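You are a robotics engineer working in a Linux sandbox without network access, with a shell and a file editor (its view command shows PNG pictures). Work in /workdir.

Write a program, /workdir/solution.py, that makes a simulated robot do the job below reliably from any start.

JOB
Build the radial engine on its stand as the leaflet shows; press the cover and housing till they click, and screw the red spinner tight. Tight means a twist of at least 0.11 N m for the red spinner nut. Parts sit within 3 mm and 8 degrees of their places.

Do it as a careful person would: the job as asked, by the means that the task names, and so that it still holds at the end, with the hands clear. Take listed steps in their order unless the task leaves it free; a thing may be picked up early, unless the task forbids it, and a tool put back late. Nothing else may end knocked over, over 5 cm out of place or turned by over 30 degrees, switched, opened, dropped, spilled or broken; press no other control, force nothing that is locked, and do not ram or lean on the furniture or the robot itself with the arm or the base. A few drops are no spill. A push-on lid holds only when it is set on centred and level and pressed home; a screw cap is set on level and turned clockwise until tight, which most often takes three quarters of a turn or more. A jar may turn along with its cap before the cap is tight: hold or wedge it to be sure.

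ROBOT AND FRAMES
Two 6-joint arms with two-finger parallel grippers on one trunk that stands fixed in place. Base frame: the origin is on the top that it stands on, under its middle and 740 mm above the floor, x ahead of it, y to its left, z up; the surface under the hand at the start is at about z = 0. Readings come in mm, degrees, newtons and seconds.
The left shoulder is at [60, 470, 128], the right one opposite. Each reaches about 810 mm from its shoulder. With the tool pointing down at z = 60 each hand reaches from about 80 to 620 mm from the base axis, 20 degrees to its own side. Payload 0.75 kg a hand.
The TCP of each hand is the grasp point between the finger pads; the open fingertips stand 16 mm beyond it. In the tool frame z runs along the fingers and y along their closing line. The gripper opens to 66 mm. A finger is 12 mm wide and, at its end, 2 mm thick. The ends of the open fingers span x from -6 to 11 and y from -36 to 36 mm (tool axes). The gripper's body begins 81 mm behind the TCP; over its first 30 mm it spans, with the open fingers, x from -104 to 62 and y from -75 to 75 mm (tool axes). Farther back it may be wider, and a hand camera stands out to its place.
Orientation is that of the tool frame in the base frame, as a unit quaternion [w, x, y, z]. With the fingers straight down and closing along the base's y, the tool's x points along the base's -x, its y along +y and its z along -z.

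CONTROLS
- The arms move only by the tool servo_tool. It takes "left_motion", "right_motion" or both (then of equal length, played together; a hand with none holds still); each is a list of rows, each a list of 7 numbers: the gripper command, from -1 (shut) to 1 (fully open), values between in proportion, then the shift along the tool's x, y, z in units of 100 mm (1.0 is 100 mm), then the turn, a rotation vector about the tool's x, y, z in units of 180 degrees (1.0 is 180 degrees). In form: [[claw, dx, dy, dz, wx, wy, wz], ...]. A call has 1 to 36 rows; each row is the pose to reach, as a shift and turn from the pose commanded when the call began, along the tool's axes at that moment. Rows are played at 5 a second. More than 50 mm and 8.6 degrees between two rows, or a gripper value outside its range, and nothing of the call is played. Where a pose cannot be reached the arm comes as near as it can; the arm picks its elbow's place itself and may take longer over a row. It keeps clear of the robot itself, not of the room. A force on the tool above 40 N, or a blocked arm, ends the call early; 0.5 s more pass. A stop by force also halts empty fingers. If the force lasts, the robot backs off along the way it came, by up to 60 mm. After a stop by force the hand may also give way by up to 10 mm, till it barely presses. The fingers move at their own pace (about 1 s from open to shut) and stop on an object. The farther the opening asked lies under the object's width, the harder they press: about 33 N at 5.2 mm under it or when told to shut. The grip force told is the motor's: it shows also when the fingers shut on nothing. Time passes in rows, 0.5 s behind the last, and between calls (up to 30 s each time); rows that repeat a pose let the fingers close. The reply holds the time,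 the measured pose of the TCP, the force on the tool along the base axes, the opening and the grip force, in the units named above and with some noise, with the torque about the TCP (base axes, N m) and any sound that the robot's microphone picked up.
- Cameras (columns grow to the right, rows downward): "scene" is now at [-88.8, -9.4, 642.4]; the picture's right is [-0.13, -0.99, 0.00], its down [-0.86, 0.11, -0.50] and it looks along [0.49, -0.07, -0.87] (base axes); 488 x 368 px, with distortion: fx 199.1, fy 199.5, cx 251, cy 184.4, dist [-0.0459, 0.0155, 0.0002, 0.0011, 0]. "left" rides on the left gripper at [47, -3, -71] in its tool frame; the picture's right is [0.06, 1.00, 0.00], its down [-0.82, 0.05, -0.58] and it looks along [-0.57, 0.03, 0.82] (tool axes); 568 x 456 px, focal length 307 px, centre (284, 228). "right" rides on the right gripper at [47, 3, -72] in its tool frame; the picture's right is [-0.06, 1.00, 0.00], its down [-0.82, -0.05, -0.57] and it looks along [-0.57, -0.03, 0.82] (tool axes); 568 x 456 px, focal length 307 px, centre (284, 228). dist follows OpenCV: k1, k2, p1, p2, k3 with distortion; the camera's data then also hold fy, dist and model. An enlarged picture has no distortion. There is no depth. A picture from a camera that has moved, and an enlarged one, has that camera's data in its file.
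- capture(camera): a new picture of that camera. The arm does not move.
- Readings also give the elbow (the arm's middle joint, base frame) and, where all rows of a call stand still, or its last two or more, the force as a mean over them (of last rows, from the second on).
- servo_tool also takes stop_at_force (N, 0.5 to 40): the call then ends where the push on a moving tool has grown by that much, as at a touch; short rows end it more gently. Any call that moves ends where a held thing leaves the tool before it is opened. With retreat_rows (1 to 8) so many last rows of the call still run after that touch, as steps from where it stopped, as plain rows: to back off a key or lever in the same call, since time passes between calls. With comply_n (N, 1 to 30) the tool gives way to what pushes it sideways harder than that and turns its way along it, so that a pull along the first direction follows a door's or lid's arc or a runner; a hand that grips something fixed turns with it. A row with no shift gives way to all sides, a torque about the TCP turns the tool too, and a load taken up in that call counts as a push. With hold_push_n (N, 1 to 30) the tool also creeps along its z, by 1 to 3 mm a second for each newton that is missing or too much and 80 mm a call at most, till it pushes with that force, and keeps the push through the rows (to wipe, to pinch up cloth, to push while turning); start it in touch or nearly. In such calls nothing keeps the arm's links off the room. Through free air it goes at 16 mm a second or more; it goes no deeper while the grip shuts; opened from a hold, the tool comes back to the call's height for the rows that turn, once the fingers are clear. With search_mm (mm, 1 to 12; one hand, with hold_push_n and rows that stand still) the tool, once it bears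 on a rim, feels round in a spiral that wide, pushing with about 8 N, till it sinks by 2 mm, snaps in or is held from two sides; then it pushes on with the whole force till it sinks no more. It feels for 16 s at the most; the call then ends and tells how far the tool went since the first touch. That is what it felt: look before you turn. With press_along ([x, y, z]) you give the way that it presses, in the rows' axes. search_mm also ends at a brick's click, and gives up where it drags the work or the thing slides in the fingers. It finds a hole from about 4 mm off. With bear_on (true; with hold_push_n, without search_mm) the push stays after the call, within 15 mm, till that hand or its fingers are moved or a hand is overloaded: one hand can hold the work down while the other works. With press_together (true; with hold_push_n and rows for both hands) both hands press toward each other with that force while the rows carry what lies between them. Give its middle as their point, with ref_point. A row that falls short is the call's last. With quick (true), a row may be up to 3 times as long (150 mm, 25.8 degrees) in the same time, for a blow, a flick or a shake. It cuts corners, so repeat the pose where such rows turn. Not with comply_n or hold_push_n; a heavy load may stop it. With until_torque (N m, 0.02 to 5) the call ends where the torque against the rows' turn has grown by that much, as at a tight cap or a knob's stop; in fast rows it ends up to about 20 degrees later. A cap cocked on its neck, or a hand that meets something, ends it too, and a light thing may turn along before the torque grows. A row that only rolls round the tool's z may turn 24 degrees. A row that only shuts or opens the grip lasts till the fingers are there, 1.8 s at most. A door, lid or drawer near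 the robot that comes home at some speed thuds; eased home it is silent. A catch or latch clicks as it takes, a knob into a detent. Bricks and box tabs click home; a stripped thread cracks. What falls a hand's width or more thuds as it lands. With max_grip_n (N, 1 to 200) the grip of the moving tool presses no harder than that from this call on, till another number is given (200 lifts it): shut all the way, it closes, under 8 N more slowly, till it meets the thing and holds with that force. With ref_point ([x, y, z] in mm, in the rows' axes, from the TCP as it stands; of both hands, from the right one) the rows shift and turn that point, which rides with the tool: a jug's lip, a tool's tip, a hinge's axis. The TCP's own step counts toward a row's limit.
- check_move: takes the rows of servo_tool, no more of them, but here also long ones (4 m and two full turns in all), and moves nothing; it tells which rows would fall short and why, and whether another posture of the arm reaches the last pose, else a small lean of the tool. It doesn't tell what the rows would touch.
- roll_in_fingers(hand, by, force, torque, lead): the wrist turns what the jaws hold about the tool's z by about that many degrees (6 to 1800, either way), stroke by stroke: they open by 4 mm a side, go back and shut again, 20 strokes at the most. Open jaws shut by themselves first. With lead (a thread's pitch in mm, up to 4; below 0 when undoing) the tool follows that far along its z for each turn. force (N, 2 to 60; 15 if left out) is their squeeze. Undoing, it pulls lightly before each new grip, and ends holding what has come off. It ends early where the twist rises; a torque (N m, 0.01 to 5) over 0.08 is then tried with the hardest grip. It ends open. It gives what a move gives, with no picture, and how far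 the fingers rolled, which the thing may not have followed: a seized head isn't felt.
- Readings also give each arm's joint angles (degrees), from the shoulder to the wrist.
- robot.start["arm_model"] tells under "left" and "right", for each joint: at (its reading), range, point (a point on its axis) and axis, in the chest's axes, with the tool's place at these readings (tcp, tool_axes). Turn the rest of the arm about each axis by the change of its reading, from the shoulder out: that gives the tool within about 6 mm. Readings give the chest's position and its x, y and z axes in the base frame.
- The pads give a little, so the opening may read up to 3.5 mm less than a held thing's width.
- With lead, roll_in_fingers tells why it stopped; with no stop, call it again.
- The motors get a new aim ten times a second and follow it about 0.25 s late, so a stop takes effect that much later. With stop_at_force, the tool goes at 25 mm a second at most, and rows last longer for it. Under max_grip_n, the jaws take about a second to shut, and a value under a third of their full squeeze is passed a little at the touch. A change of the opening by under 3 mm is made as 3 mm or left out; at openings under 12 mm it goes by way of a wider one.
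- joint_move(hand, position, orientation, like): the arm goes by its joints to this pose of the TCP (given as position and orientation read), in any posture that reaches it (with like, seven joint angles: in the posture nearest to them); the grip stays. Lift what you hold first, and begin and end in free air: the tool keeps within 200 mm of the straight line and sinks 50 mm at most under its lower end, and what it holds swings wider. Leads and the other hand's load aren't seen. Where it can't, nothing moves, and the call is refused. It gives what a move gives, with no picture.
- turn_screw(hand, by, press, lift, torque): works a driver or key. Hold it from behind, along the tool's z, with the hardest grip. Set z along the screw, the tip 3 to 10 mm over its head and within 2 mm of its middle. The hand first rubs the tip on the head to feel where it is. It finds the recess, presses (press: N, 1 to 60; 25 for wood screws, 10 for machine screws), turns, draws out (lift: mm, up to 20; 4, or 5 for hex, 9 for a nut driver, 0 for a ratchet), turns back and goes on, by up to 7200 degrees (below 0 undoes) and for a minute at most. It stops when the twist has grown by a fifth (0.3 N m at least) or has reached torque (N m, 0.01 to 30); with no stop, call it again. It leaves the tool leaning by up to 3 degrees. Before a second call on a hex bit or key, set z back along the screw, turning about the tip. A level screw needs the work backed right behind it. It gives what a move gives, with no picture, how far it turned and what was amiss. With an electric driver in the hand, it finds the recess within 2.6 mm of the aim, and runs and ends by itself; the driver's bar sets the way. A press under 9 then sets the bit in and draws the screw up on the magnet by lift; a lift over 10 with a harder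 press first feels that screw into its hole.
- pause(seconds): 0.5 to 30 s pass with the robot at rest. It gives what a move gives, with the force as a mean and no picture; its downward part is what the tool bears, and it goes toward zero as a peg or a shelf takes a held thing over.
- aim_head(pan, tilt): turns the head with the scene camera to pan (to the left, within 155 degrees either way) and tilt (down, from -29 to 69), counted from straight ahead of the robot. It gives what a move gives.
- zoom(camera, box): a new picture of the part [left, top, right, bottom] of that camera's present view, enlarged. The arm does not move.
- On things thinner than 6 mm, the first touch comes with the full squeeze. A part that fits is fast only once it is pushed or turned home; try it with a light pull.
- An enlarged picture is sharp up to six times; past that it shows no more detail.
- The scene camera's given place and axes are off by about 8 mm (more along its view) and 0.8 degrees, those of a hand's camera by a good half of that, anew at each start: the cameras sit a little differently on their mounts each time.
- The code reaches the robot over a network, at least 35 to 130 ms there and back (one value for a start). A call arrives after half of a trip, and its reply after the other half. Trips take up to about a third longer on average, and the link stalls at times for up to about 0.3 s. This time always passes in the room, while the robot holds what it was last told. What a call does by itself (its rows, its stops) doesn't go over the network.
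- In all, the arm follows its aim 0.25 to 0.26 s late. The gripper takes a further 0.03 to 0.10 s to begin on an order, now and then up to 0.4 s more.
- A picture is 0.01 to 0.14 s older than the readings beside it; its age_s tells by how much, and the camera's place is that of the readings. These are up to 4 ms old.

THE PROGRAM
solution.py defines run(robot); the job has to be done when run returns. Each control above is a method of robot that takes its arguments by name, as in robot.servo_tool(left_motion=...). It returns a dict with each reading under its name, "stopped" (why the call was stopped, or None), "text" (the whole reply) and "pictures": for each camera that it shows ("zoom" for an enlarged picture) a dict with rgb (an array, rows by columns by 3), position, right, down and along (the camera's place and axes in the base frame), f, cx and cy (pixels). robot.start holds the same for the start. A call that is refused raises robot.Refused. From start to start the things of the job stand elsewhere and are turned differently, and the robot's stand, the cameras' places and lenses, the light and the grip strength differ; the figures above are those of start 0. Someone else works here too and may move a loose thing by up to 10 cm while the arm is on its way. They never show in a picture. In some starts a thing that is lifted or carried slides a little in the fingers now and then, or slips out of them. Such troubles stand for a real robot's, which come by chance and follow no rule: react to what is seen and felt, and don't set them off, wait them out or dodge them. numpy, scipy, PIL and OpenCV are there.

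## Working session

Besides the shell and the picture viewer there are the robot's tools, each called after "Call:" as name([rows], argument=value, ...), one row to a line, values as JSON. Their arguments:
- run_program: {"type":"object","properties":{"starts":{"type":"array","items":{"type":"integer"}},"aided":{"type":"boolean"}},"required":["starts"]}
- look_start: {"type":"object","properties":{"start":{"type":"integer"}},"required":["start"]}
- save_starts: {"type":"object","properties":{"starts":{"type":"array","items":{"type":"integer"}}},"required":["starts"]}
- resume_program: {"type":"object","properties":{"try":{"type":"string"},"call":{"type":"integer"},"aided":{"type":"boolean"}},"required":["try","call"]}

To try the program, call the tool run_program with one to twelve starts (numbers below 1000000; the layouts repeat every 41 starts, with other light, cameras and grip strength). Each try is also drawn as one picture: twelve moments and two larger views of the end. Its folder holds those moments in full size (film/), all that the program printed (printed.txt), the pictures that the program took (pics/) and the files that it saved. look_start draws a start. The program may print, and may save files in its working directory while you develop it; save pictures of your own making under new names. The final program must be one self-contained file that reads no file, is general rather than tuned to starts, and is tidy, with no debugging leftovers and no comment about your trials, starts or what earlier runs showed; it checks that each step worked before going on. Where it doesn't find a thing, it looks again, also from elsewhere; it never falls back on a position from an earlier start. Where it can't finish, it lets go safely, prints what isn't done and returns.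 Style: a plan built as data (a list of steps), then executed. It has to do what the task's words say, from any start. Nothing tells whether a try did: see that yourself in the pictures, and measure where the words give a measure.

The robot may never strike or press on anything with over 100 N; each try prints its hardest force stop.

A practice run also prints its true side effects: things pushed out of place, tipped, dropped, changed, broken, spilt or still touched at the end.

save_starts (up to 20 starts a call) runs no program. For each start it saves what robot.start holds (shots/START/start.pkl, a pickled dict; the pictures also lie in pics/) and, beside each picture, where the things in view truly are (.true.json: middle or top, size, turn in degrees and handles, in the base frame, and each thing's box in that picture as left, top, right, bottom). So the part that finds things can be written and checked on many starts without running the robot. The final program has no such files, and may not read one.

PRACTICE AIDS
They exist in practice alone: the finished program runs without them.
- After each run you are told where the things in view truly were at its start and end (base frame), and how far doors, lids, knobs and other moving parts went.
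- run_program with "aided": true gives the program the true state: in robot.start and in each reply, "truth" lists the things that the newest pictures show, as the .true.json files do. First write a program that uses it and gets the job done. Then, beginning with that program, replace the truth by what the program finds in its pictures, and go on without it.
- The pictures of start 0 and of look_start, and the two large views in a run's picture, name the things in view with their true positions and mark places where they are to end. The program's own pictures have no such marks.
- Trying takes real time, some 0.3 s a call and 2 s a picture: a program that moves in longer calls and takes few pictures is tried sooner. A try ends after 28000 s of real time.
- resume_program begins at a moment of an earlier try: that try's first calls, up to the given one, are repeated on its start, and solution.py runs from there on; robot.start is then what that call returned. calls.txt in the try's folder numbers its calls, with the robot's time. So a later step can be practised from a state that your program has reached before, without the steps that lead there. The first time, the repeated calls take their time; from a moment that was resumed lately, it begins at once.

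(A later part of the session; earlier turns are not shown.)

```bash
cd /workdir && cat src/h_job.py
```

```text
# ---------------------------------------------------------------- the job

AWKWARD = 16    # a cost above which a part is put down somewhere handier first
TIGHT = .14     # N m that the spinner has to take, with a margin


class Job:
    """What is known of the bench, and the steps of the work."""

    def __init__(self, robot):
        self.robot = robot
        self.arms = [Arm(robot, side) for side in ('left', 'right')]
        self.busy = list(self.arms)
        self.stand = None
        self.loose, self.fitted = [], []
        self.remodel()

    def remodel(self):
        self.engine = STAND + sum((part.kind.plain.at(part.pose) for part in self.fitted), NOTHING)
        self.engine_points = self.engine.points()

    def on_engine(self, kind):
        return [part for part in self.fitted if part.kind is kind]

    def free_seats(self, kind):
        return [seat for seat in kind.seats if all(apart(seat, part.pose) > 5 for part in self.on_engine(kind))]

    def latched(self):
        return sum(arm.heard['snap'] + arm.heard['click'] - arm.heard['pop'] for arm in self.arms)

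    # ------------------------------------------------------------ getting about

    def travel(self, arm, T):
        """Goes to a pose, high enough on the way for the hand and its load to clear everything."""
        self.park(but=arm)
        self.busy = [arm]
        goal, miss = arm.joints_for(T)
        if miss > 8:
            raise Trouble(f'the {arm.side} arm does not reach there')
        postures = np.linspace(arm.q, goal, 16)
        path = arm.tips(postures)
        reach, drop = (arm.load.kind.radius, arm.load.kind.hold[2] + 3) if arm.load else (0, 0)
        need = np.full(len(path), 95.)
        if self.stand is not None:
            points = apply(self.stand, self.engine_points)
            distance = np.linalg.norm(points[:, :2] - path[:, None, :2, 3], axis=2)
            above = np.select([distance < 55 + reach, distance < 160], [28, -20], -999)
            need = np.maximum(need, (points[:, 2] + above).max(1))
        need = np.max([need, np.r_[need[1:], 0], np.r_[0, need[:-1]]], 0) + drop
        path[:, 2, 3] = np.maximum(path[:, 2, 3], need)
        if not arm.follow([*arm.joints_for(path, postures)[0], postures[-1]]):
            raise Trouble(f'the {arm.side} arm stopped on its way')

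    def park(self, but=None):
        for arm in [arm for arm in self.busy if arm is not but]:
            self.busy = [arm]
            arm.relax()
            self.travel(arm, shift(260, 600 * arm.sign, 260) @ turn('z', 180 + 30 * arm.sign) @ DOWN)
            self.busy = []

    def home_in(self, arm, T, tolerance=1.5):
        """Repeats the stroke to a pose, and corrects it, until it ends close enough."""
        for count in range(1, 6):
            arm.trim += arm.stroke(arm.joints_for(T, arm.q)[0]) * max(1 / count, .5)
            arm.trim = np.clip(arm.trim, SAG - 2, SAG + 2)
            if apart(arm.tips(), T) < tolerance:
                break

    # ------------------------------------------------------------ looking

    def calibrate(self, side):
        """Finds out how the hand's camera sits, and how the readings are off, from several views of the stand."""
        arm = next(arm for arm in self.arms if arm.side == side)
        self.travel(arm, shift(270, 250 * arm.sign, 170) @ turn('z', 180 - 45 * arm.sign) @ DOWN)
        pictures, shape, given = arm.look((apply(arm.tips(), [0, 0, -5]), 32)), fingers(arm.width), inv(arm.mount)
        seen = pictures[0].search(shape, given, (6, 4, 6, .4, .4, .4), blurs=(13, 13, 9, 9, 5, 5, 3, 3))[1]
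        arm.rough_mount = arm.mount = inv(refine(pictures, shape, seen, (6, 6, 6, .4, .4, .4), prior=given)[1])
        arm.sightings = []
        for distance, way, slant in ((230, 0, 10), (220, -80, 0), (200, -140, 0), (200, 0, 30), (190, 40, 10), (220, 100, 0)):
            self.travel(arm, arm.viewpoint(apply(self.stand, [0, 0, 55]), distance, way * arm.sign, slant))
            pictures, cover = arm.look(), arm.own_fingers()
            seen = pictures[0].slide(STAND, inv(arm.camera()) @ self.stand, 70, cover, 5)[1]
            share, seen = match(pictures, STAND, seen, (3, 3, 6, 3, 3, 4), (20, 20, 20, 9, 9, 9), cover)
            if share > FAIR:
                arm.calibrate(seen, self.stand)
        if len(arm.sightings) < 4:
            raise Trouble(f'the {side} hand does not see the stand')

    def sight(self, arm, pictures, kind, T, spread, cover=NOTHING):
        """Where a part is that is thought to be near T, or None."""
        cover = cover + arm.own_fingers() + self.engine.at(inv(arm.camera()) @ self.stand)
        share, seen = match(pictures, kind.shape, inv(arm.camera()) @ T, spread, (9, 9, 9, 5, 5, 9), cover)
        return arm.camera() @ seen if share > FAIR else None

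    def locate(self, arm, part):
        """Takes a close look at a loose part."""
        kind = part.kind
        pictures = arm.look((part.middle(), min(kind.radius, 50) + 20))
        angles = (0, -6, 6) if kind.ways <= 4 else (0,)
        rough = arm.camera() @ pictures[0].sweep(kind.shape, inv(arm.camera()) @ part.pose, angles, 42, arm.own_fingers())[1]
        found = self.sight(arm, pictures, kind, rough, (2, 2, 3, *kind.rock, 7))
        if found is None:
            raise Trouble(f'the {kind.name} is not where it was')
        part.pose = found

    def see_load(self, arm, pictures):
        """Brings the pose of the part in the fingers up to date."""
        kind = arm.load.kind
        found = arm.holding() and self.sight(arm, pictures, kind, arm.carried(), (2, 1.5, 2, 3, 5, 4))
        if found is None or found is False:
            raise Trouble(f'the {kind.name} is not held properly')
        arm.load.pose = inv(arm.tips()) @ found

    def see_engine(self, arm, pictures, *others):
        """Brings the pose of the stand up to date, as this arm sees it; other parts may be in the way."""
        cover = arm.own_fingers() + sum((part.kind.shape.at(inv(arm.camera()) @ part.pose) for part in others), NOTHING)
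        given, spread, give = inv(arm.camera()) @ levelled(self.stand, 0), (2, 2, 2, .7, .7, 1), (5, 5, 3, .5, .5, 3)
        share, seen = match(pictures, self.engine, given, spread, give, cover, tries=3)
        if share < FAIR:
            given = inv(arm.camera()) @ levelled(arm.camera() @ pictures[0].sweep(
                self.engine, given, range(-12, 13, 3), 70, cover, 5)[1], 0)
            share, seen = max((share, seen), match(pictures, self.engine, given, spread, give, cover), key=first)
        if share < FAIR - .1:
            raise Trouble('the stand cannot be made out')
        self.stand = arm.camera() @ seen

    def see_both(self, arm, seat):
        """Looks at the part in the fingers and at the engine under it."""
        kind = arm.load.kind
        pictures = arm.look((apply(arm.carried(), np.add(kind.key, [0, 0, 4])), 28 if kind.radius < 35 else 60))
        self.see_load(arm, pictures)
        self.see_engine(arm, pictures, Part(kind, arm.carried()))

    def see_seat(self, arm, kind, seat):
        """The pose of a part that is in its place or near it, in the stand's frame, or None."""
        pictures = arm.look((apply(self.stand @ seat, kind.middle), min(kind.radius, 50) + 15))
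        self.see_engine(arm, pictures, Part(kind, self.stand @ seat))
        found = self.sight(arm, pictures, kind, self.stand @ seat, (1, 1, 2, 2, 2, 3))
        return None if found is None else inv(self.stand) @ found

    def see_propeller(self, arm):
        """By how much the propeller on the engine is turned out of its place."""
        pictures, part = arm.look(), self.on_engine(PROPELLER)[0]
        self.fitted.remove(part)
        self.remodel()
        try:
            self.see_engine(arm, pictures, Part(PROPELLER, self.stand @ part.pose))
            rough = pictures[0].sweep(PROPELLER.shape, inv(arm.camera()) @ self.stand @ part.pose,
                                      range(0, 180, 2), 3, arm.own_fingers())[1]
            found = self.sight(arm, pictures, PROPELLER, arm.camera() @ rough, (1, 1, 1, 1, 1, 2))
            if found is None:
                raise Trouble('the propeller cannot be made out')
            part.pose = levelled(up(0) @ PROPELLER.seats[0] @ turn('z', heading(inv(self.stand @ PROPELLER.seats[0]) @ found)),
                                 PROPELLER.seats[0][2, 3])
        finally:
            self.fitted.append(part)
            self.remodel()
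        return (heading(inv(PROPELLER.seats[0]) @ part.pose) + 90) % 180 - 90

    # ------------------------------------------------------------ choosing

    def obstacles(self, but=None):
        return np.concatenate([apply(self.stand, self.engine_points), apply(self.stand, BACKDROP)]
                              + [part.points() for part in self.loose if part is not but])

    def pick_costs(self, arm, kind, wanted, obstacles):
        """How awkward it is to take a part, or to put it down, with the fingertips at these poses."""
        at = off_the_board(wanted, kind.width + 12)
        return (arm.strain(at) + arm.strain(up(50) @ at) + np.linalg.norm((at - wanted)[:, :3, 3], axis=1) ** 2 / 4
                + shortfall(clearance(at, obstacles, kind.width, kind.width + 10), 5) + (lean(at @ DOWN) / 25) ** 2)

    def seat_costs(self, arm, kind, at, points=None):
        """How awkward it is to fit a part with the fingertips at these poses."""
        points = self.engine_points if points is None else points
        room = clearance(at, apply(self.stand, points), kind.width, kind.width + 3)
        outside = np.linalg.norm((at @ arm.mount - self.stand)[:, :2, 3], axis=1)
        return (arm.strain(at) + arm.strain(up(kind.depth + 18) @ at) + shortfall(room, 2.5)
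                + (lean(at @ DOWN) / max(*kind.tilts, 1.3)) ** 2 + np.minimum(outside / 80, 1.3) ** 4)

    def costs(self, kind, parts, seats):
        """The costs of picking (by part, arm and grasp) and of fitting (by place, arm and grasp)."""
        picks = [[self.pick_costs(arm, kind, part.grasps(), self.obstacles(but=part)) for arm in self.arms] for part in parts]
        places = [[self.seat_costs(arm, kind, self.stand @ seat @ kind.grasps).reshape(kind.ways, -1).min(0)
                   for arm in self.arms] for seat in seats]
        return np.array(picks), np.tile(places, kind.ways)

    def choose(self, kind, parts, seats, kept=None):
        """The part to take next, its place, and the arm and grasp for it."""
        picks, places = self.costs(kind, parts, seats)
        costs = picks[:, None] + np.minimum(places, AWKWARD + np.minimum(places, 50) / 25)
        if kept:
            costs[..., kept[0], kept[1]] -= 2
        best = costs.min((2, 3))
        i, j = min(zip(*linear_sum_assignment(np.minimum(best, 30))), key=lambda pair: best[pair])
        way = np.unravel_index(costs[i, j].argmin(), costs[i, j].shape)
        if picks[i][way] > 100:
            raise Trouble(f'no hand gets at the {kind.name}')
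        return parts[i], seats[j], way

    def parking_place(self, arm):
        """A free place on the board where this arm can put its load down, and from where it is easy to fit."""
        kind, obstacles, found = arm.load.kind, self.obstacles(), []
        spins = np.array([turn('z', a) for a in range(0, 360, 20)])
        for x, y in [(x, y) for y in (90, -90, 140, -140, 190, -190, 0, 240, -240, 300, -300) for x in (-130, -70, -10, 50)]:
            poses = levelled(self.stand, BOARD) @ shift(x, y, 0) @ spins
            costs = self.pick_costs(arm, kind, poses @ inv(arm.load.pose), obstacles)
            for k in np.argsort(costs)[:2 if kind.ways < 4 else 1]:
                gap = cKDTree(obstacles[:, :2]).query(apply(poses[k], kind.points)[:, :2])[0].min()
                if gap > 12 and costs[k] < 50:
                    picks, places = self.costs(kind, [Part(kind, poses[k])], self.free_seats(kind))
                    found.append((costs[k] + 2 * (picks + places).min() + 100 / gap, poses[k]))
            if found and min(found, key=first)[0] < AWKWARD:
                break
        if not found:
            raise Trouble(f'there is no place to put the {kind.name} down')
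        return min(found, key=first)[1]

    # ------------------------------------------------------------ handling

    def pick(self, kind):
        """Takes a loose part and lifts it; gives the arm, and the place that it is meant for."""
        parts = [part for part in self.loose if part.kind is kind]
        if not parts:
            raise Trouble(f'no loose {kind.name} is in sight')
        part, seat, way = self.choose(kind, parts, self.free_seats(kind))
        for _ in range(3):
            arm, grasp, kept = self.arms[way[0]], part.grasps()[way[1]], way
            room = clearance(grasp, self.obstacles(but=part), kind.width, kind.width)
            arm.opening = kind.width + np.clip(2 * room - 8, 8, 18)
            self.travel(arm, up(50) @ grasp)
            self.locate(arm, part)
            way = self.choose(kind, [part], [seat], kept)[2]
            if way == kept and np.abs(untwist(inv(grasp) @ part.grasps()[way[1]])).max() < 9:
                break
        at = off_the_board(part.grasps()[kept[1]], arm.opening)
        self.home_in(arm, up(max(kind.height - kind.hold[2], 12) + 4) @ at)
        arm.step(at)
        if apart(arm.tips(), at) > 5:
            raise Trouble(f'the fingers do not get round the {kind.name}')
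        arm.load = Part(kind, inv(arm.tips()) @ part.pose)
        self.loose.remove(part)
        arm.grip(0)
        arm.rise(12)
        arm.step(up(55) @ at)
        self.see_load(arm, arm.look((apply(arm.carried(), kind.middle), min(kind.radius, 50) + 8)))
        return arm, seat

    def let_go(self, arm):
        """Opens the fingers a little and draws them up out of the way."""
        arm.relax()
        arm.grip(max(arm.opening, arm.width + 10))
        arm.load = None
        for _ in range(2):
            arm.rise(22)

    def put_down(self, arm):
        place, kind = self.parking_place(arm), arm.load.kind
        at = place @ inv(arm.load.pose)
        self.travel(arm, up(35) @ at)
        self.home_in(arm, up(8) @ at, 2)
        arm.sink(arm.carried()[2, 3] - BOARD + 1.5)
        self.loose.append(Part(kind, levelled(arm.carried(), BOARD)))
        self.let_go(arm)

    def line_up(self, arm, mouth):
        """Stops the load just above the mouth of its place, so that sinking brings it onto the mouth."""
        kind, goal, aside = arm.load.kind, mouth @ inv(arm.load.pose), np.zeros(3)
        for count in range(12):
            missing = arm.stroke(arm.swung(arm.joints_for(shift(*aside) @ goal, arm.q)[0], goal[2, 3] + 4))
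            landing = arm.tips(arm.swung(arm.q, goal[2, 3])) @ arm.load.pose
            off = (apply(landing, kind.key) - apply(mouth, kind.key)) * [1, 1, 0]
            if np.linalg.norm(off) < kind.slack * (1 + count / 10):
                break
            if count:
                aside -= .5 * off
            else:
                arm.trim += .7 * missing

    def off_seat(self, arm, seat):
        """How far the load is from its place, sideways and upward."""
        key = arm.load.kind.key
        x, y, z = apply(inv(self.stand @ seat) @ arm.carried(), key) - key
        return np.hypot(x, y), z

    def slides_home(self, arm, seat):
        """Follows the load down into its place, if it has slipped in; tells whether it got there."""
        kind = arm.load.kind
        if self.off_seat(arm, seat)[1] > kind.depth - min(2.2, .35 * kind.depth):
            return False
        for beyond in (1.5, 4, 7):
            arm.step(up(kind.proud - beyond) @ self.stand @ seat @ inv(arm.load.pose))
            self.see_both(arm, seat)
            aside, above = self.off_seat(arm, seat)
            if aside > 2.2 or above < kind.proud + 1.6:
                return aside <= 2.2
        return False

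    def takes_thread(self, arm, seat):
        """Turns the spinner on the stud; tells whether that drew it down."""
        before = arm.tips()[2, 3]
        arm.roll(arm.room_to_roll(), 10, until_torque=.2)
        drawn = before - arm.tips()[2, 3]
        self.see_both(arm, seat)
        aside, above = self.off_seat(arm, seat)
        return aside < 1.5 and (drawn > .6 or above < 5.2)

    def insert(self, arm, seat):
        """Lowers the load onto the mouth of its place, again and again, until it goes in."""
        kind = arm.load.kind
        goes_in = self.takes_thread if kind is SPINNER else self.slides_home
        for attempt in range(10):
            if kind is SPINNER:
                seats = self.stand @ seat @ kind.turns
                wound = arm.spin * arm.joints_for(seats @ inv(arm.load.pose))[0][:, 5]
                seat = seat @ kind.turns[np.abs(wound + 145).argmin()]
            if attempt == 0 or kind is SPINNER:
                self.travel(arm, self.stand @ seat @ up(kind.depth + 25) @ inv(arm.load.pose))
                self.home_in(arm, self.stand @ seat @ up(kind.depth + 10) @ inv(arm.load.pose))
            self.see_both(arm, seat)
            if self.seat_costs(arm, kind, (self.stand @ seat @ inv(arm.load.pose))[None])[0] > 2.5 * AWKWARD:
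                raise Trouble(f'the {kind.name} has turned in the fingers')
            self.line_up(arm, self.stand @ seat @ up(kind.depth))
            arm.sink(self.off_seat(arm, seat)[1] - kind.depth + 4)
            if goes_in(arm, seat):
                return seat
            arm.rise(kind.depth + 6 - self.off_seat(arm, seat)[1])
        raise Trouble(f'the {kind.name} does not find its way in')

    # ------------------------------------------------------------ the steps

    def fit(self, kind, count):
        """Sees to it that so many parts of a kind are in their places."""
        for _ in range(4):
            if len(self.on_engine(kind)) >= count:
                return
            arm, seat = self.pick(kind)
            seats = np.array([other @ spin for other in self.free_seats(kind) for spin in kind.turns])
            costs = self.seat_costs(arm, kind, self.stand @ seats @ inv(arm.load.pose))
            costs -= 4 * (np.linalg.norm((seats - seat)[:, :3, 3], axis=1) < 1)
            if costs.min() > AWKWARD:
                self.put_down(arm)
                continue
            seat = self.insert(arm, seats[costs.argmin()])
            self.let_go(arm)
            self.check(arm, kind, seat)
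        if len(self.on_engine(kind)) < count:
            raise Trouble(f'the {kind.name} is not in its place')

    def check(self, arm, kind, seat):
        """Makes sure that a part has stayed in its place."""
        for way in (None, 0, 70):
            if way is not None:
                self.travel(arm, arm.viewpoint(apply(self.stand @ seat, kind.middle), 170, way, 10))
            found = self.see_seat(arm, kind, seat)
            if found is not None:
                off = inv(seat) @ found
                proud = kind.depth if kind is SPINNER else kind.proud
                if np.hypot(*off[:2, 3]) < 2.5 and off[2, 3] < proud + 2.8 and lean(off) < 7:
                    self.fitted.append(Part(kind, seat))
                    return self.remodel()
        if found is None:
            raise Trouble(f'the {kind.name} has not stayed in its place')
        self.loose.append(Part(kind, self.stand @ found))

    def reach_round(self, part, grasps, opening):
        """Brings open fingers down round a part of the engine, in the handiest of these ways; gives the arm."""
        others = sum((p.kind.plain.at(p.pose) for p in self.fitted if p is not part), STAND).points()
        costs = np.array([self.seat_costs(arm, part.kind, self.stand @ part.pose @ grasps, others) for arm in self.arms])
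        a, g = np.unravel_index((costs - [[arm in self.busy] for arm in self.arms]).argmin(), costs.shape)
        arm, top = self.arms[a], self.engine_points[:, 2].max()
        arm.opening = opening
        self.travel(arm, levelled(self.stand, top + 30 - (part.pose @ grasps[g])[2, 3]) @ part.pose @ grasps[g])
        self.see_engine(arm, arm.look())
        self.home_in(arm, up(12) @ self.stand @ part.pose @ grasps[g])
        arm.step(self.stand @ part.pose @ grasps[g])
        return arm

    def press(self, kind):
        """Presses on a part with both fingertips, a little harder each time, until every catch so far has clicked."""
        catches = sum(part.kind.proud > 0 for part in self.fitted)
        if self.latched() < catches:
            arm = self.reach_round(self.on_engine(kind)[0], kind.grasps, kind.width + 12)
            for force in (10, 16, 22, 27, 30, 30):
                arm.push(force)
                if self.latched() >= catches:
                    break
            self.let_go(arm)
        if self.latched() < catches:
            raise Trouble(f'the {kind.name} has not clicked')

    def regrip(self, arm, height):
        """Winds the open hand back and takes the spinner anew; gives the friction in the wrist."""
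        seat, frictions = self.on_engine(SPINNER)[0].pose, []
        arm.grip(SPINNER.width + 20)
        for part in (3, 2, 1):
            arm.roll(arm.room_to_roll(-1) / part, 22)
            frictions.append(abs(arm.torque))
        at = self.stand @ seat @ up(height) @ SPINNER.grasps[0]
        at = at @ inv(TIPS) @ turn('z', heading(inv(at) @ arm.tips())) @ TIPS
        if apart(arm.tips(), at) > 1.6:
            self.home_in(arm, at)
        arm.grip(0)
        if not arm.holding(SPINNER):
            raise Trouble('the fingers have missed the spinner')
        return frictions

    def spinner_height(self, arm, guess):
        """How far the spinner still is above its place."""
        part = self.on_engine(SPINNER)[0]
        self.fitted.remove(part)
        self.remodel()
        try:
            found = self.see_seat(arm, SPINNER, part.pose @ up(guess))
        finally:
            self.fitted.append(part)
            self.remodel()
        if found is None:
            raise Trouble('the spinner cannot be made out')
        return found[2, 3] - part.pose[2, 3]

    def screw(self):
        """Runs the spinner down, then turns it on under a push, which keeps the housing from turning along."""
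        arm = self.reach_round(self.on_engine(SPINNER)[0], up(4) @ SPINNER.grasps, SPINNER.width + 20)
        height, frictions = self.spinner_height(arm, 4), []
        for _ in range(8):
            if height < .45:
                break
            frictions += self.regrip(arm, height)
            free = arm.roll(min(arm.room_to_roll(), height * 290), 12, until_torque=.13)
            arm.grip(SPINNER.width + 20)
            height = self.spinner_height(arm, max(height - 1.1, 0))
            print('   height', height, free, arm.torque)
        for force in (10, 13, 16):
            frictions += self.regrip(arm, 1)
            arm.push(force)
            start, twists = arm.tips()[2, 3], []
            while arm.room_to_roll() > 25 and arm.tips()[2, 3] > start - 3:
                free = arm.roll(25, 3.2, hold_push_n=force, until_torque=.3)
                twists.append(abs(arm.torque) - np.median(frictions) if free else .3)
                print('   twist', twists[-1], arm.tips()[2, 3] - start)
                if not free or len(twists) > 2 and np.mean(twists[-3:]) > TIGHT and min(twists[-3:]) > .08:
                    print(f'The spinner took {np.mean(twists[-3:]):.2f} N m.')
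                    return self.let_go(arm)
            arm.relax()
        raise Trouble('the spinner does not get tight')

    def square_propeller(self):
        """Turns the propeller back into its place, if it has turned along with the spinner."""
        seat = PROPELLER.seats[0]
        blades = np.array([turn('z', side) @ shift(72, 0, -3) @ turn('z', way) @ turn('y', tilt) @ DOWN
                           for side in (0, 180) for way in (0, 180) for tilt in (-15, 0, 15)])
        for count in range(5):
            arm = (self.busy or self.arms)[0]
            self.travel(arm, arm.viewpoint(apply(self.stand, seat[:3, 3]), 210, 0, 5))
            angle = self.see_propeller(arm)
            if abs(angle) < 4:
                return
            if count < 4:
                step = np.clip(angle, -45, 45)
                arm = self.reach_round(self.on_engine(PROPELLER)[0], blades, 46)
                start = inv(self.stand) @ arm.tips()
                arc = self.stand @ np.array([turn('z', a) @ start for a in np.linspace(0, -step, 6)[1:]])
                arm.follow(arm.joints_for(arc, np.tile(arm.q, (5, 1)))[0], pace=10)
                arm.grip(26)
                self.let_go(arm)
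        raise Trouble('the propeller does not stay in its place')

    def recover(self):
        """Frees the hands after a step has gone wrong, and looks afresh."""
        for arm in list(self.busy):
            arm.relax()
            if arm.load and arm.holding():
                arm.rise(30)
                self.put_down(arm)
            else:
                self.let_go(arm)
        self.survey()
```

```bash
cd /workdir && cat dev/e4.py; echo ------; cat dev/lib.py; echo ------; cat dev/x11.py; echo -----; cat dev/x12.py; echo ----; cat dev/mont.py; ls runs; cat shots/0/pics/*scene*.true.json | head -c 1500
```

```text
def run(robot):
    g = Rig(robot); A = g.A; st = g.st
    A['left'].go([300, 330, 250], DOWN); A['right'].go([300, -330, 250], DOWN)
    g.jm('left', [260, 600, 280], Rz(30) @ DOWN); g.jm('right', [260, -600, 280], Rz(-30) @ DOWN)
    T = {t['name']: t for t in robot.capture(camera='scene')['truth']}
    h = 'right'
    for name, half, d in (('crankcase cover', 100, 170), ('blue gear housing', 100, 180), ('planet gear', 50, 140), ('red spinner nut', 60, 140), ('wooden propeller', 140, 200)):
        P = T[name]['centre']; print(T[name])
        for az, el in [(230, 75), (230, 50), (160, 45), (290, 45), (230, 28)]:
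            p, R = view_pose(st, h, P, d + (50 if el < 30 else 0), az, el)
            if g.jm(h, p, R):
                robot.pause(seconds=1.5)
                pic = g.cap(h, (name, P, T[name]['yaw'], 'full'))
                u, v = proj(pic, P)
                g.zoom(h, u - 10, v - 8, half, (name, P, T[name]['yaw'], 'zoom'))
        A[h].go(A[h].cp + [0, 0, 60])
    g.save()
------
import glob,pickle,sys,json,time
for _f in sorted(glob.glob('/workdir/src/[a-y]_*.py')):
    exec(compile(open(_f).read(),_f,'exec'))
np.set_printoptions(precision=2,suppress=True,linewidth=200)
def loadpic(path):
    j=json.load(open(path.replace('.png','.json'))); j['rgb']=cv2.imread(path)[:,:,::-1].copy(); return Picture(j)
def draw(pic,shape,T,cover=None,scale=1,col=(0,255,0),im=None,gamma=.7):
    if im is None:
        im=cv2.resize(pic.rgb,None,fx=scale,fy=scale,interpolation=cv2.INTER_CUBIC); im=(255*(im/255.)**gamma).astype(np.uint8)
    if shape is None: return im
    P,D=pic.outline(shape,T,cover,gap=3.5/scale)
    for u in pic.project(apply(T,P))*scale: cv2.circle(im,(int(u[0]*8-4),int(u[1]*8-4)),4,col,-1,cv2.LINE_AA,3)
    return im
def tile(ims,cols,out='/workdir/m.png'):
    h=max(i.shape[0] for i in ims); w=max(i.shape[1] for i in ims)
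    W=np.zeros((h*((len(ims)+cols-1)//cols),w*cols,3),np.uint8)
    for k,i in enumerate(ims): W[k//cols*h:k//cols*h+i.shape[0],k%cols*w:k%cols*w+i.shape[1]]=i
    cv2.imwrite(out,W[:,:,::-1])
def bundle(fn,par,free,views,reaches,camw=(.3,.5)):
    """views: [picture, pose]; fits the model's numbers and every view's pose"""
    par=dict(par); Ts=[v[1] for v in views]; T0=list(Ts)
    for R in reaches:
        sh=fn(**par); obs=[]; a,b=sh.edges[:,0],sh.edges[:,1]; L=np.linalg.norm(b-a,axis=1)+1e-9; U=(b-a)/L[:,None]
        for (pic,_),T in zip(views,Ts):
            P,D=pic.outline(sh,T,None,3)
            k=np.array([np.argmin(np.linalg.norm(p-a,axis=1)+np.linalg.norm(p-b,axis=1)-L+(1-U@d)) for p,d in zip(P,D)])
            t=np.linalg.norm(P-a[k],axis=1)/L[k]
            uv,n=pic.normals(T,P,D); wh,sc=pic.crossings(uv,n,int(R+.99)); j=(sc*np.exp(-.5*(wh/R*1.3)**2)).argmax(1); ar=np.arange(len(j)); ok=sc[ar,j]>.3
            obs.append((pic,k[ok],t[ok],(uv+n*wh[ar,j][:,None])[ok],n[ok],np.sqrt(sc[ar,j][ok])))
        cache={}; x0=np.r_[[par[k] for k in free],np.zeros(6*len(views))]
        def f(x):
            key=tuple(x[:len(free)])
            if key not in cache: cache[key]=fn(**{**par,**dict(zip(free,x))}).edges
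            e=cache[key]; xc=x[len(free):].reshape(-1,6); res=[]; pr=[]
            for (pic,k,t,tg,n,w),T,Tz,c in zip(obs,Ts,T0,xc):
                res.append(((pic.project(apply(T@twist(c),e[k,0]+(e[k,1]-e[k,0])*t[:,None]))-tg)*n).sum(1)*w)
                pr.append(untwist(inv(Tz)@T@twist(c))*np.repeat(camw,3))
            r=np.concatenate(res); c=max(.4,R/4); r=np.sign(r)*c*np.sqrt(np.log1p((r/c)**2))
            return np.r_[r,np.ravel(pr),.3*(x-x0)[:len(free)]]
        o=least_squares(f,x0,max_nfev=8,x_scale='jac')
        par.update(zip(free,o.x)); Ts=[T@twist(c) for T,c in zip(Ts,o.x[len(free):].reshape(-1,6))]
    sd=np.sqrt(np.diag(np.linalg.pinv(o.jac.T@o.jac)))
    print('rms',np.sqrt((o.fun**2).mean()).round(3),len(o.fun)); print(', '.join(f'{k}={par[k]:.2f}({s:.2f})' for k,s in zip(free,sd)))
    return par,Ts
------
def refresh(job):
    job.park(); job.robot.capture(camera='scene'); job.loose=[p for p in true_parts(job.robot.truth) if np.hypot(*(p.pose-job.stand)[:2,3])>100 or p.pose[2,3]<30]
def attempt(job,kind):
    for k in range(2):
        try: job.fit(kind); save('s',job); return True
        except Trouble as e:
            print('TROUBLE',e)
            if 'not where' not in str(e): return False
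            refresh(job)
def run(robot):
    t0=time.time(); robot=Spy(robot); job=Job(robot); job.begin(); robot.aim_head(pan=0,tilt=56)
    job.stand=shift(370.3,15.1,0); refresh(job); print(len(job.loose))
    job.calibrate('right'); job.calibrate('left'); save('s',job)
    for kind in [CYLINDER]*7+[COVER]+[GEAR]*4+[HOUSING]:
        if not attempt(job,kind): break
        print('real',time.time()-t0)
-----
def run(robot):
    robot=Spy(robot); job=load(robot,'/workdir/runs/029_start2/s_690.pkl')
    QUIET.extend(['see_engine','sight'])
    kind=SPINNER; arm=job.arms['left']; held,seat=job.x
    def truth(full=False):
        robot.capture(camera='scene'); d={t['name'][-9:]:t for t in robot.truth}
        r=[d[k]['yaw'] if k in d else 0 for k in ('inner nut','propeller','r housing','ase cover','ine stand')]
        return r,(r[0]-r[2]+180)%360-180
    def roll(by,pace,hold=0,**k):
        n=int(abs(by)/pace)+1
        return arm.send([arm.aim@turn('z',by*min(i+1,n)/n) for i in range(n+hold)],**k)
    def log(): print('    ',arm.q[5].round(1),(arm.inverse(arm.aim,arm.q)[0][5]-arm.q[5]).round(2),arm.reply['left_moment'][2],arm.force,truth(),untwist(inv(job.stand@seat)@arm.tips())[2].round(1))
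    for f in (0,10,20,28):
        o=dict(hold_push_n=f) if f else {}
        if f: arm.send([arm.aim]*12,**o)
        print('push',f); log()
        for k in range(6):
            roll(10,2,0,**o); log()
----
import sys
from PIL import Image, ImageDraw
def mont(files, cols, out='m.png', scale=1, rot=0):
    ims=[Image.open(f).convert('RGB') for f in files]
    if rot: ims=[i.rotate(rot) for i in ims]
    w=int(max(i.width for i in ims)*scale); h=int(max(i.height for i in ims)*scale)
    W=Image.new('RGB',(w*cols,h*((len(ims)+cols-1)//cols)))
    for k,(i,f) in enumerate(zip(ims,files)):
        i=i.resize((int(i.width*scale),int(i.height*scale)),Image.LANCZOS)
        ImageDraw.Draw(i).text((3,3),f.split('/')[-1],fill=(255,0,255))
        W.paste(i,((k%cols)*w,(k//cols)*h))
    W.save(out)
if __name__=='__main__':
    mont(sys.argv[4:],int(sys.argv[2]),sys.argv[1],float(sys.argv[3]))
002_start0
003_start0
004_start0
004_start1
005_start10
006_start4
006_start5
007_start4
008_start4
009_start4
010_start4
011_start4
012_start0
013_start0
014_start0
015_start0
016_start0
017_start0
017_start1
018_start0
018_start1
019_start2
020_start2
021_start2
022_start2
023_start2
024_start2
025_start2
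026_start2
027_start2
028_start2
029_start2
030_start2
031_start2
{"time_s": 0.0, "things": [{"name": "finned cylinder", "centre": [412.0, 372.0, 18.0], "size": [56.0, 22.0, 25.0], "yaw": -37.0, "tilt": 0, "foot_top_z": [5.0, 30.0], "box": [131, 157, 147, 173]}, {"name": "finned cylinder", "centre": [519.0, 304.0, 17.0], "size": [56.0, 22.0, 25.0], "yaw": 137.0, "tilt": 0, "foot_top_z": [5.0, 30.0], "box": [152, 137, 168, 149]}, {"name": "finned cylinder", "centre": [423.0, 230.0, 18.0], "size": [56.0, 22.0, 25.0], "yaw": 6.0, "tilt": 0, "foot_top_z": [5.0, 30.0], "box": [172, 151, 180, 166]}, {"name": "finned cylinder", "centre": [315.0, 415.0, 18.0], "size": [56.0, 22.0, 25.0], "yaw": -14.0, "tilt": 0, "foot_top_z": [5.0, 30.0], "box": [115, 179, 131, 195]}, {"name": "finned cylinder", "centre": [310.0, 301.0, 18.0], "size": [56.0, 22.0, 25.0], "yaw": -84.0, "tilt": 0, "foot_top_z": [5.0, 30.0], "box": [145, 180, 163, 190]}, {"name": "finned cylinder", "centre": [320.0, 209.0, 18.0], "size": [56.0, 22.0, 25.0], "yaw": 93.0, "tilt": 0, "foot_top_z": [5.0, 30.0], "box": [171, 175, 188, 185]}, {"name": "finned cylinder", "centre": [225.0, 386.0, 18.0], "size": [56.0, 22.0, 25.0], "yaw": -36.0, "tilt": 0, "foot_top_z": [5.0, 30.0], "box": [117, 201, 136, 218]}, {"name": "planet gear", "centre": [331.0, -182.0, 12.0], "size": [19.0, 18.0, 13.0], "yaw": -91.0, "tilt": 0, "foot_top_z": [5.0, 18.0], "box": [280, 165, 286, 171]}, {"name": "planet gear", "centre": [319.0, -429.0, 7.0], "size": [19.0, 18.0, 13.0], "yaw": 159.0, "tilt": 0, "foot_top_
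```

```bash
cd /workdir && grep -l "0.27" dev/*.py; grep -n -B3 -A12 "0\.27\|\.27" dev/e3.py dev/e5.py dev/base.py | head -60; cat runs/004_start0/calls.txt | head -20; cat runs/004_start0/pics/008_zoom.json; cat runs/004_start0/pics/007_scene.json; rm -f m.png; python3 dev/mont.py m.png 3 0.9 runs/004_start0/pics/00[89]_zoom.png runs/004_start0/pics/01[0-3]_zoom.png
```

```text
dev/e3.py-6-    pic = g.cap('scene', 'scene')
dev/e3.py-7-    for x in (450, 230):
dev/e3.py-8-        for y in (330, 15, -300):
dev/e3.py:9:            u, v = proj(pic, [x, y, 5]); r = g.zoom('scene', u, v, pic['f'] * .27, 'tile')
dev/e3.py-10-    print(g.log[-1][1].keys(), g.log[-1][1]['text'])
dev/e3.py-11-    for h, y in (('left', 250), ('right', -250)):
dev/e3.py-12-        g.jm(h, [230, y, 130], DOWN)
dev/e3.py-13-        for c in (1, .3, -.3, -1):
dev/e3.py-14-            A[h].go(claw=c, hold=6); print(c, A[h].w)
dev/e3.py-15-            g.cap(h, f'fing {h} {A[h].w}')
dev/e3.py-16-            if c < .5: g.zoom(h, 284, 215, 48 if c < 0 else 95, f'fingz {h} {A[h].w}')
dev/e3.py-17-    A['right'].go(claw=-.3, hold=4)
dev/e3.py-18-    A['left'].go(claw=1, hold=4)
dev/e3.py-19-    for yaw in (0, 45, 90, 135, 180):
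dev/e3.py-20-        g.jm('right', [260, -60, 110], Rz(yaw - 90) @ DOWN)
dev/e3.py-21-        if yaw == 0:
1 1.4 s servo_tool
2 3.5 s servo_tool
3 5.5 s joint_move
4 7.5 s joint_move
5 8.6 s aim_head
6 8.7 s capture
7 8.7 s zoom
8 8.8 s zoom
9 8.9 s zoom
10 8.9 s zoom
11 9.0 s zoom
12 9.0 s zoom
13 11.5 s joint_move
14 13.4 s servo_tool
15 13.5 s capture
16 15.7 s servo_tool
17 15.7 s capture
18 15.8 s zoom
19 18.0 s servo_tool
20 18.0 s capture
{"position": [-83.2, -0.0, 647.6], "right": [-0.0003, -1.0, 0.0], "down": [-0.8296, 0.0002, -0.5583], "along": [0.5583, -0.0002, -0.8296], "f": 878.1, "cx": 600.0, "cy": 276.4, "age_s": 0.035}{"position": [-83.2, -0.0, 647.6], "right": [-0.0003, -1.0, 0.0], "down": [-0.8296, 0.0003, -0.5583], "along": [0.5583, -0.0002, -0.8296], "f": 199.1, "cx": 251.0, "cy": 184.4, "fy": 199.5, "dist": [-0.0459, 0.0155, 0.0002, 0.0011, 0], "model": "radial", "age_s": 0.032}
```

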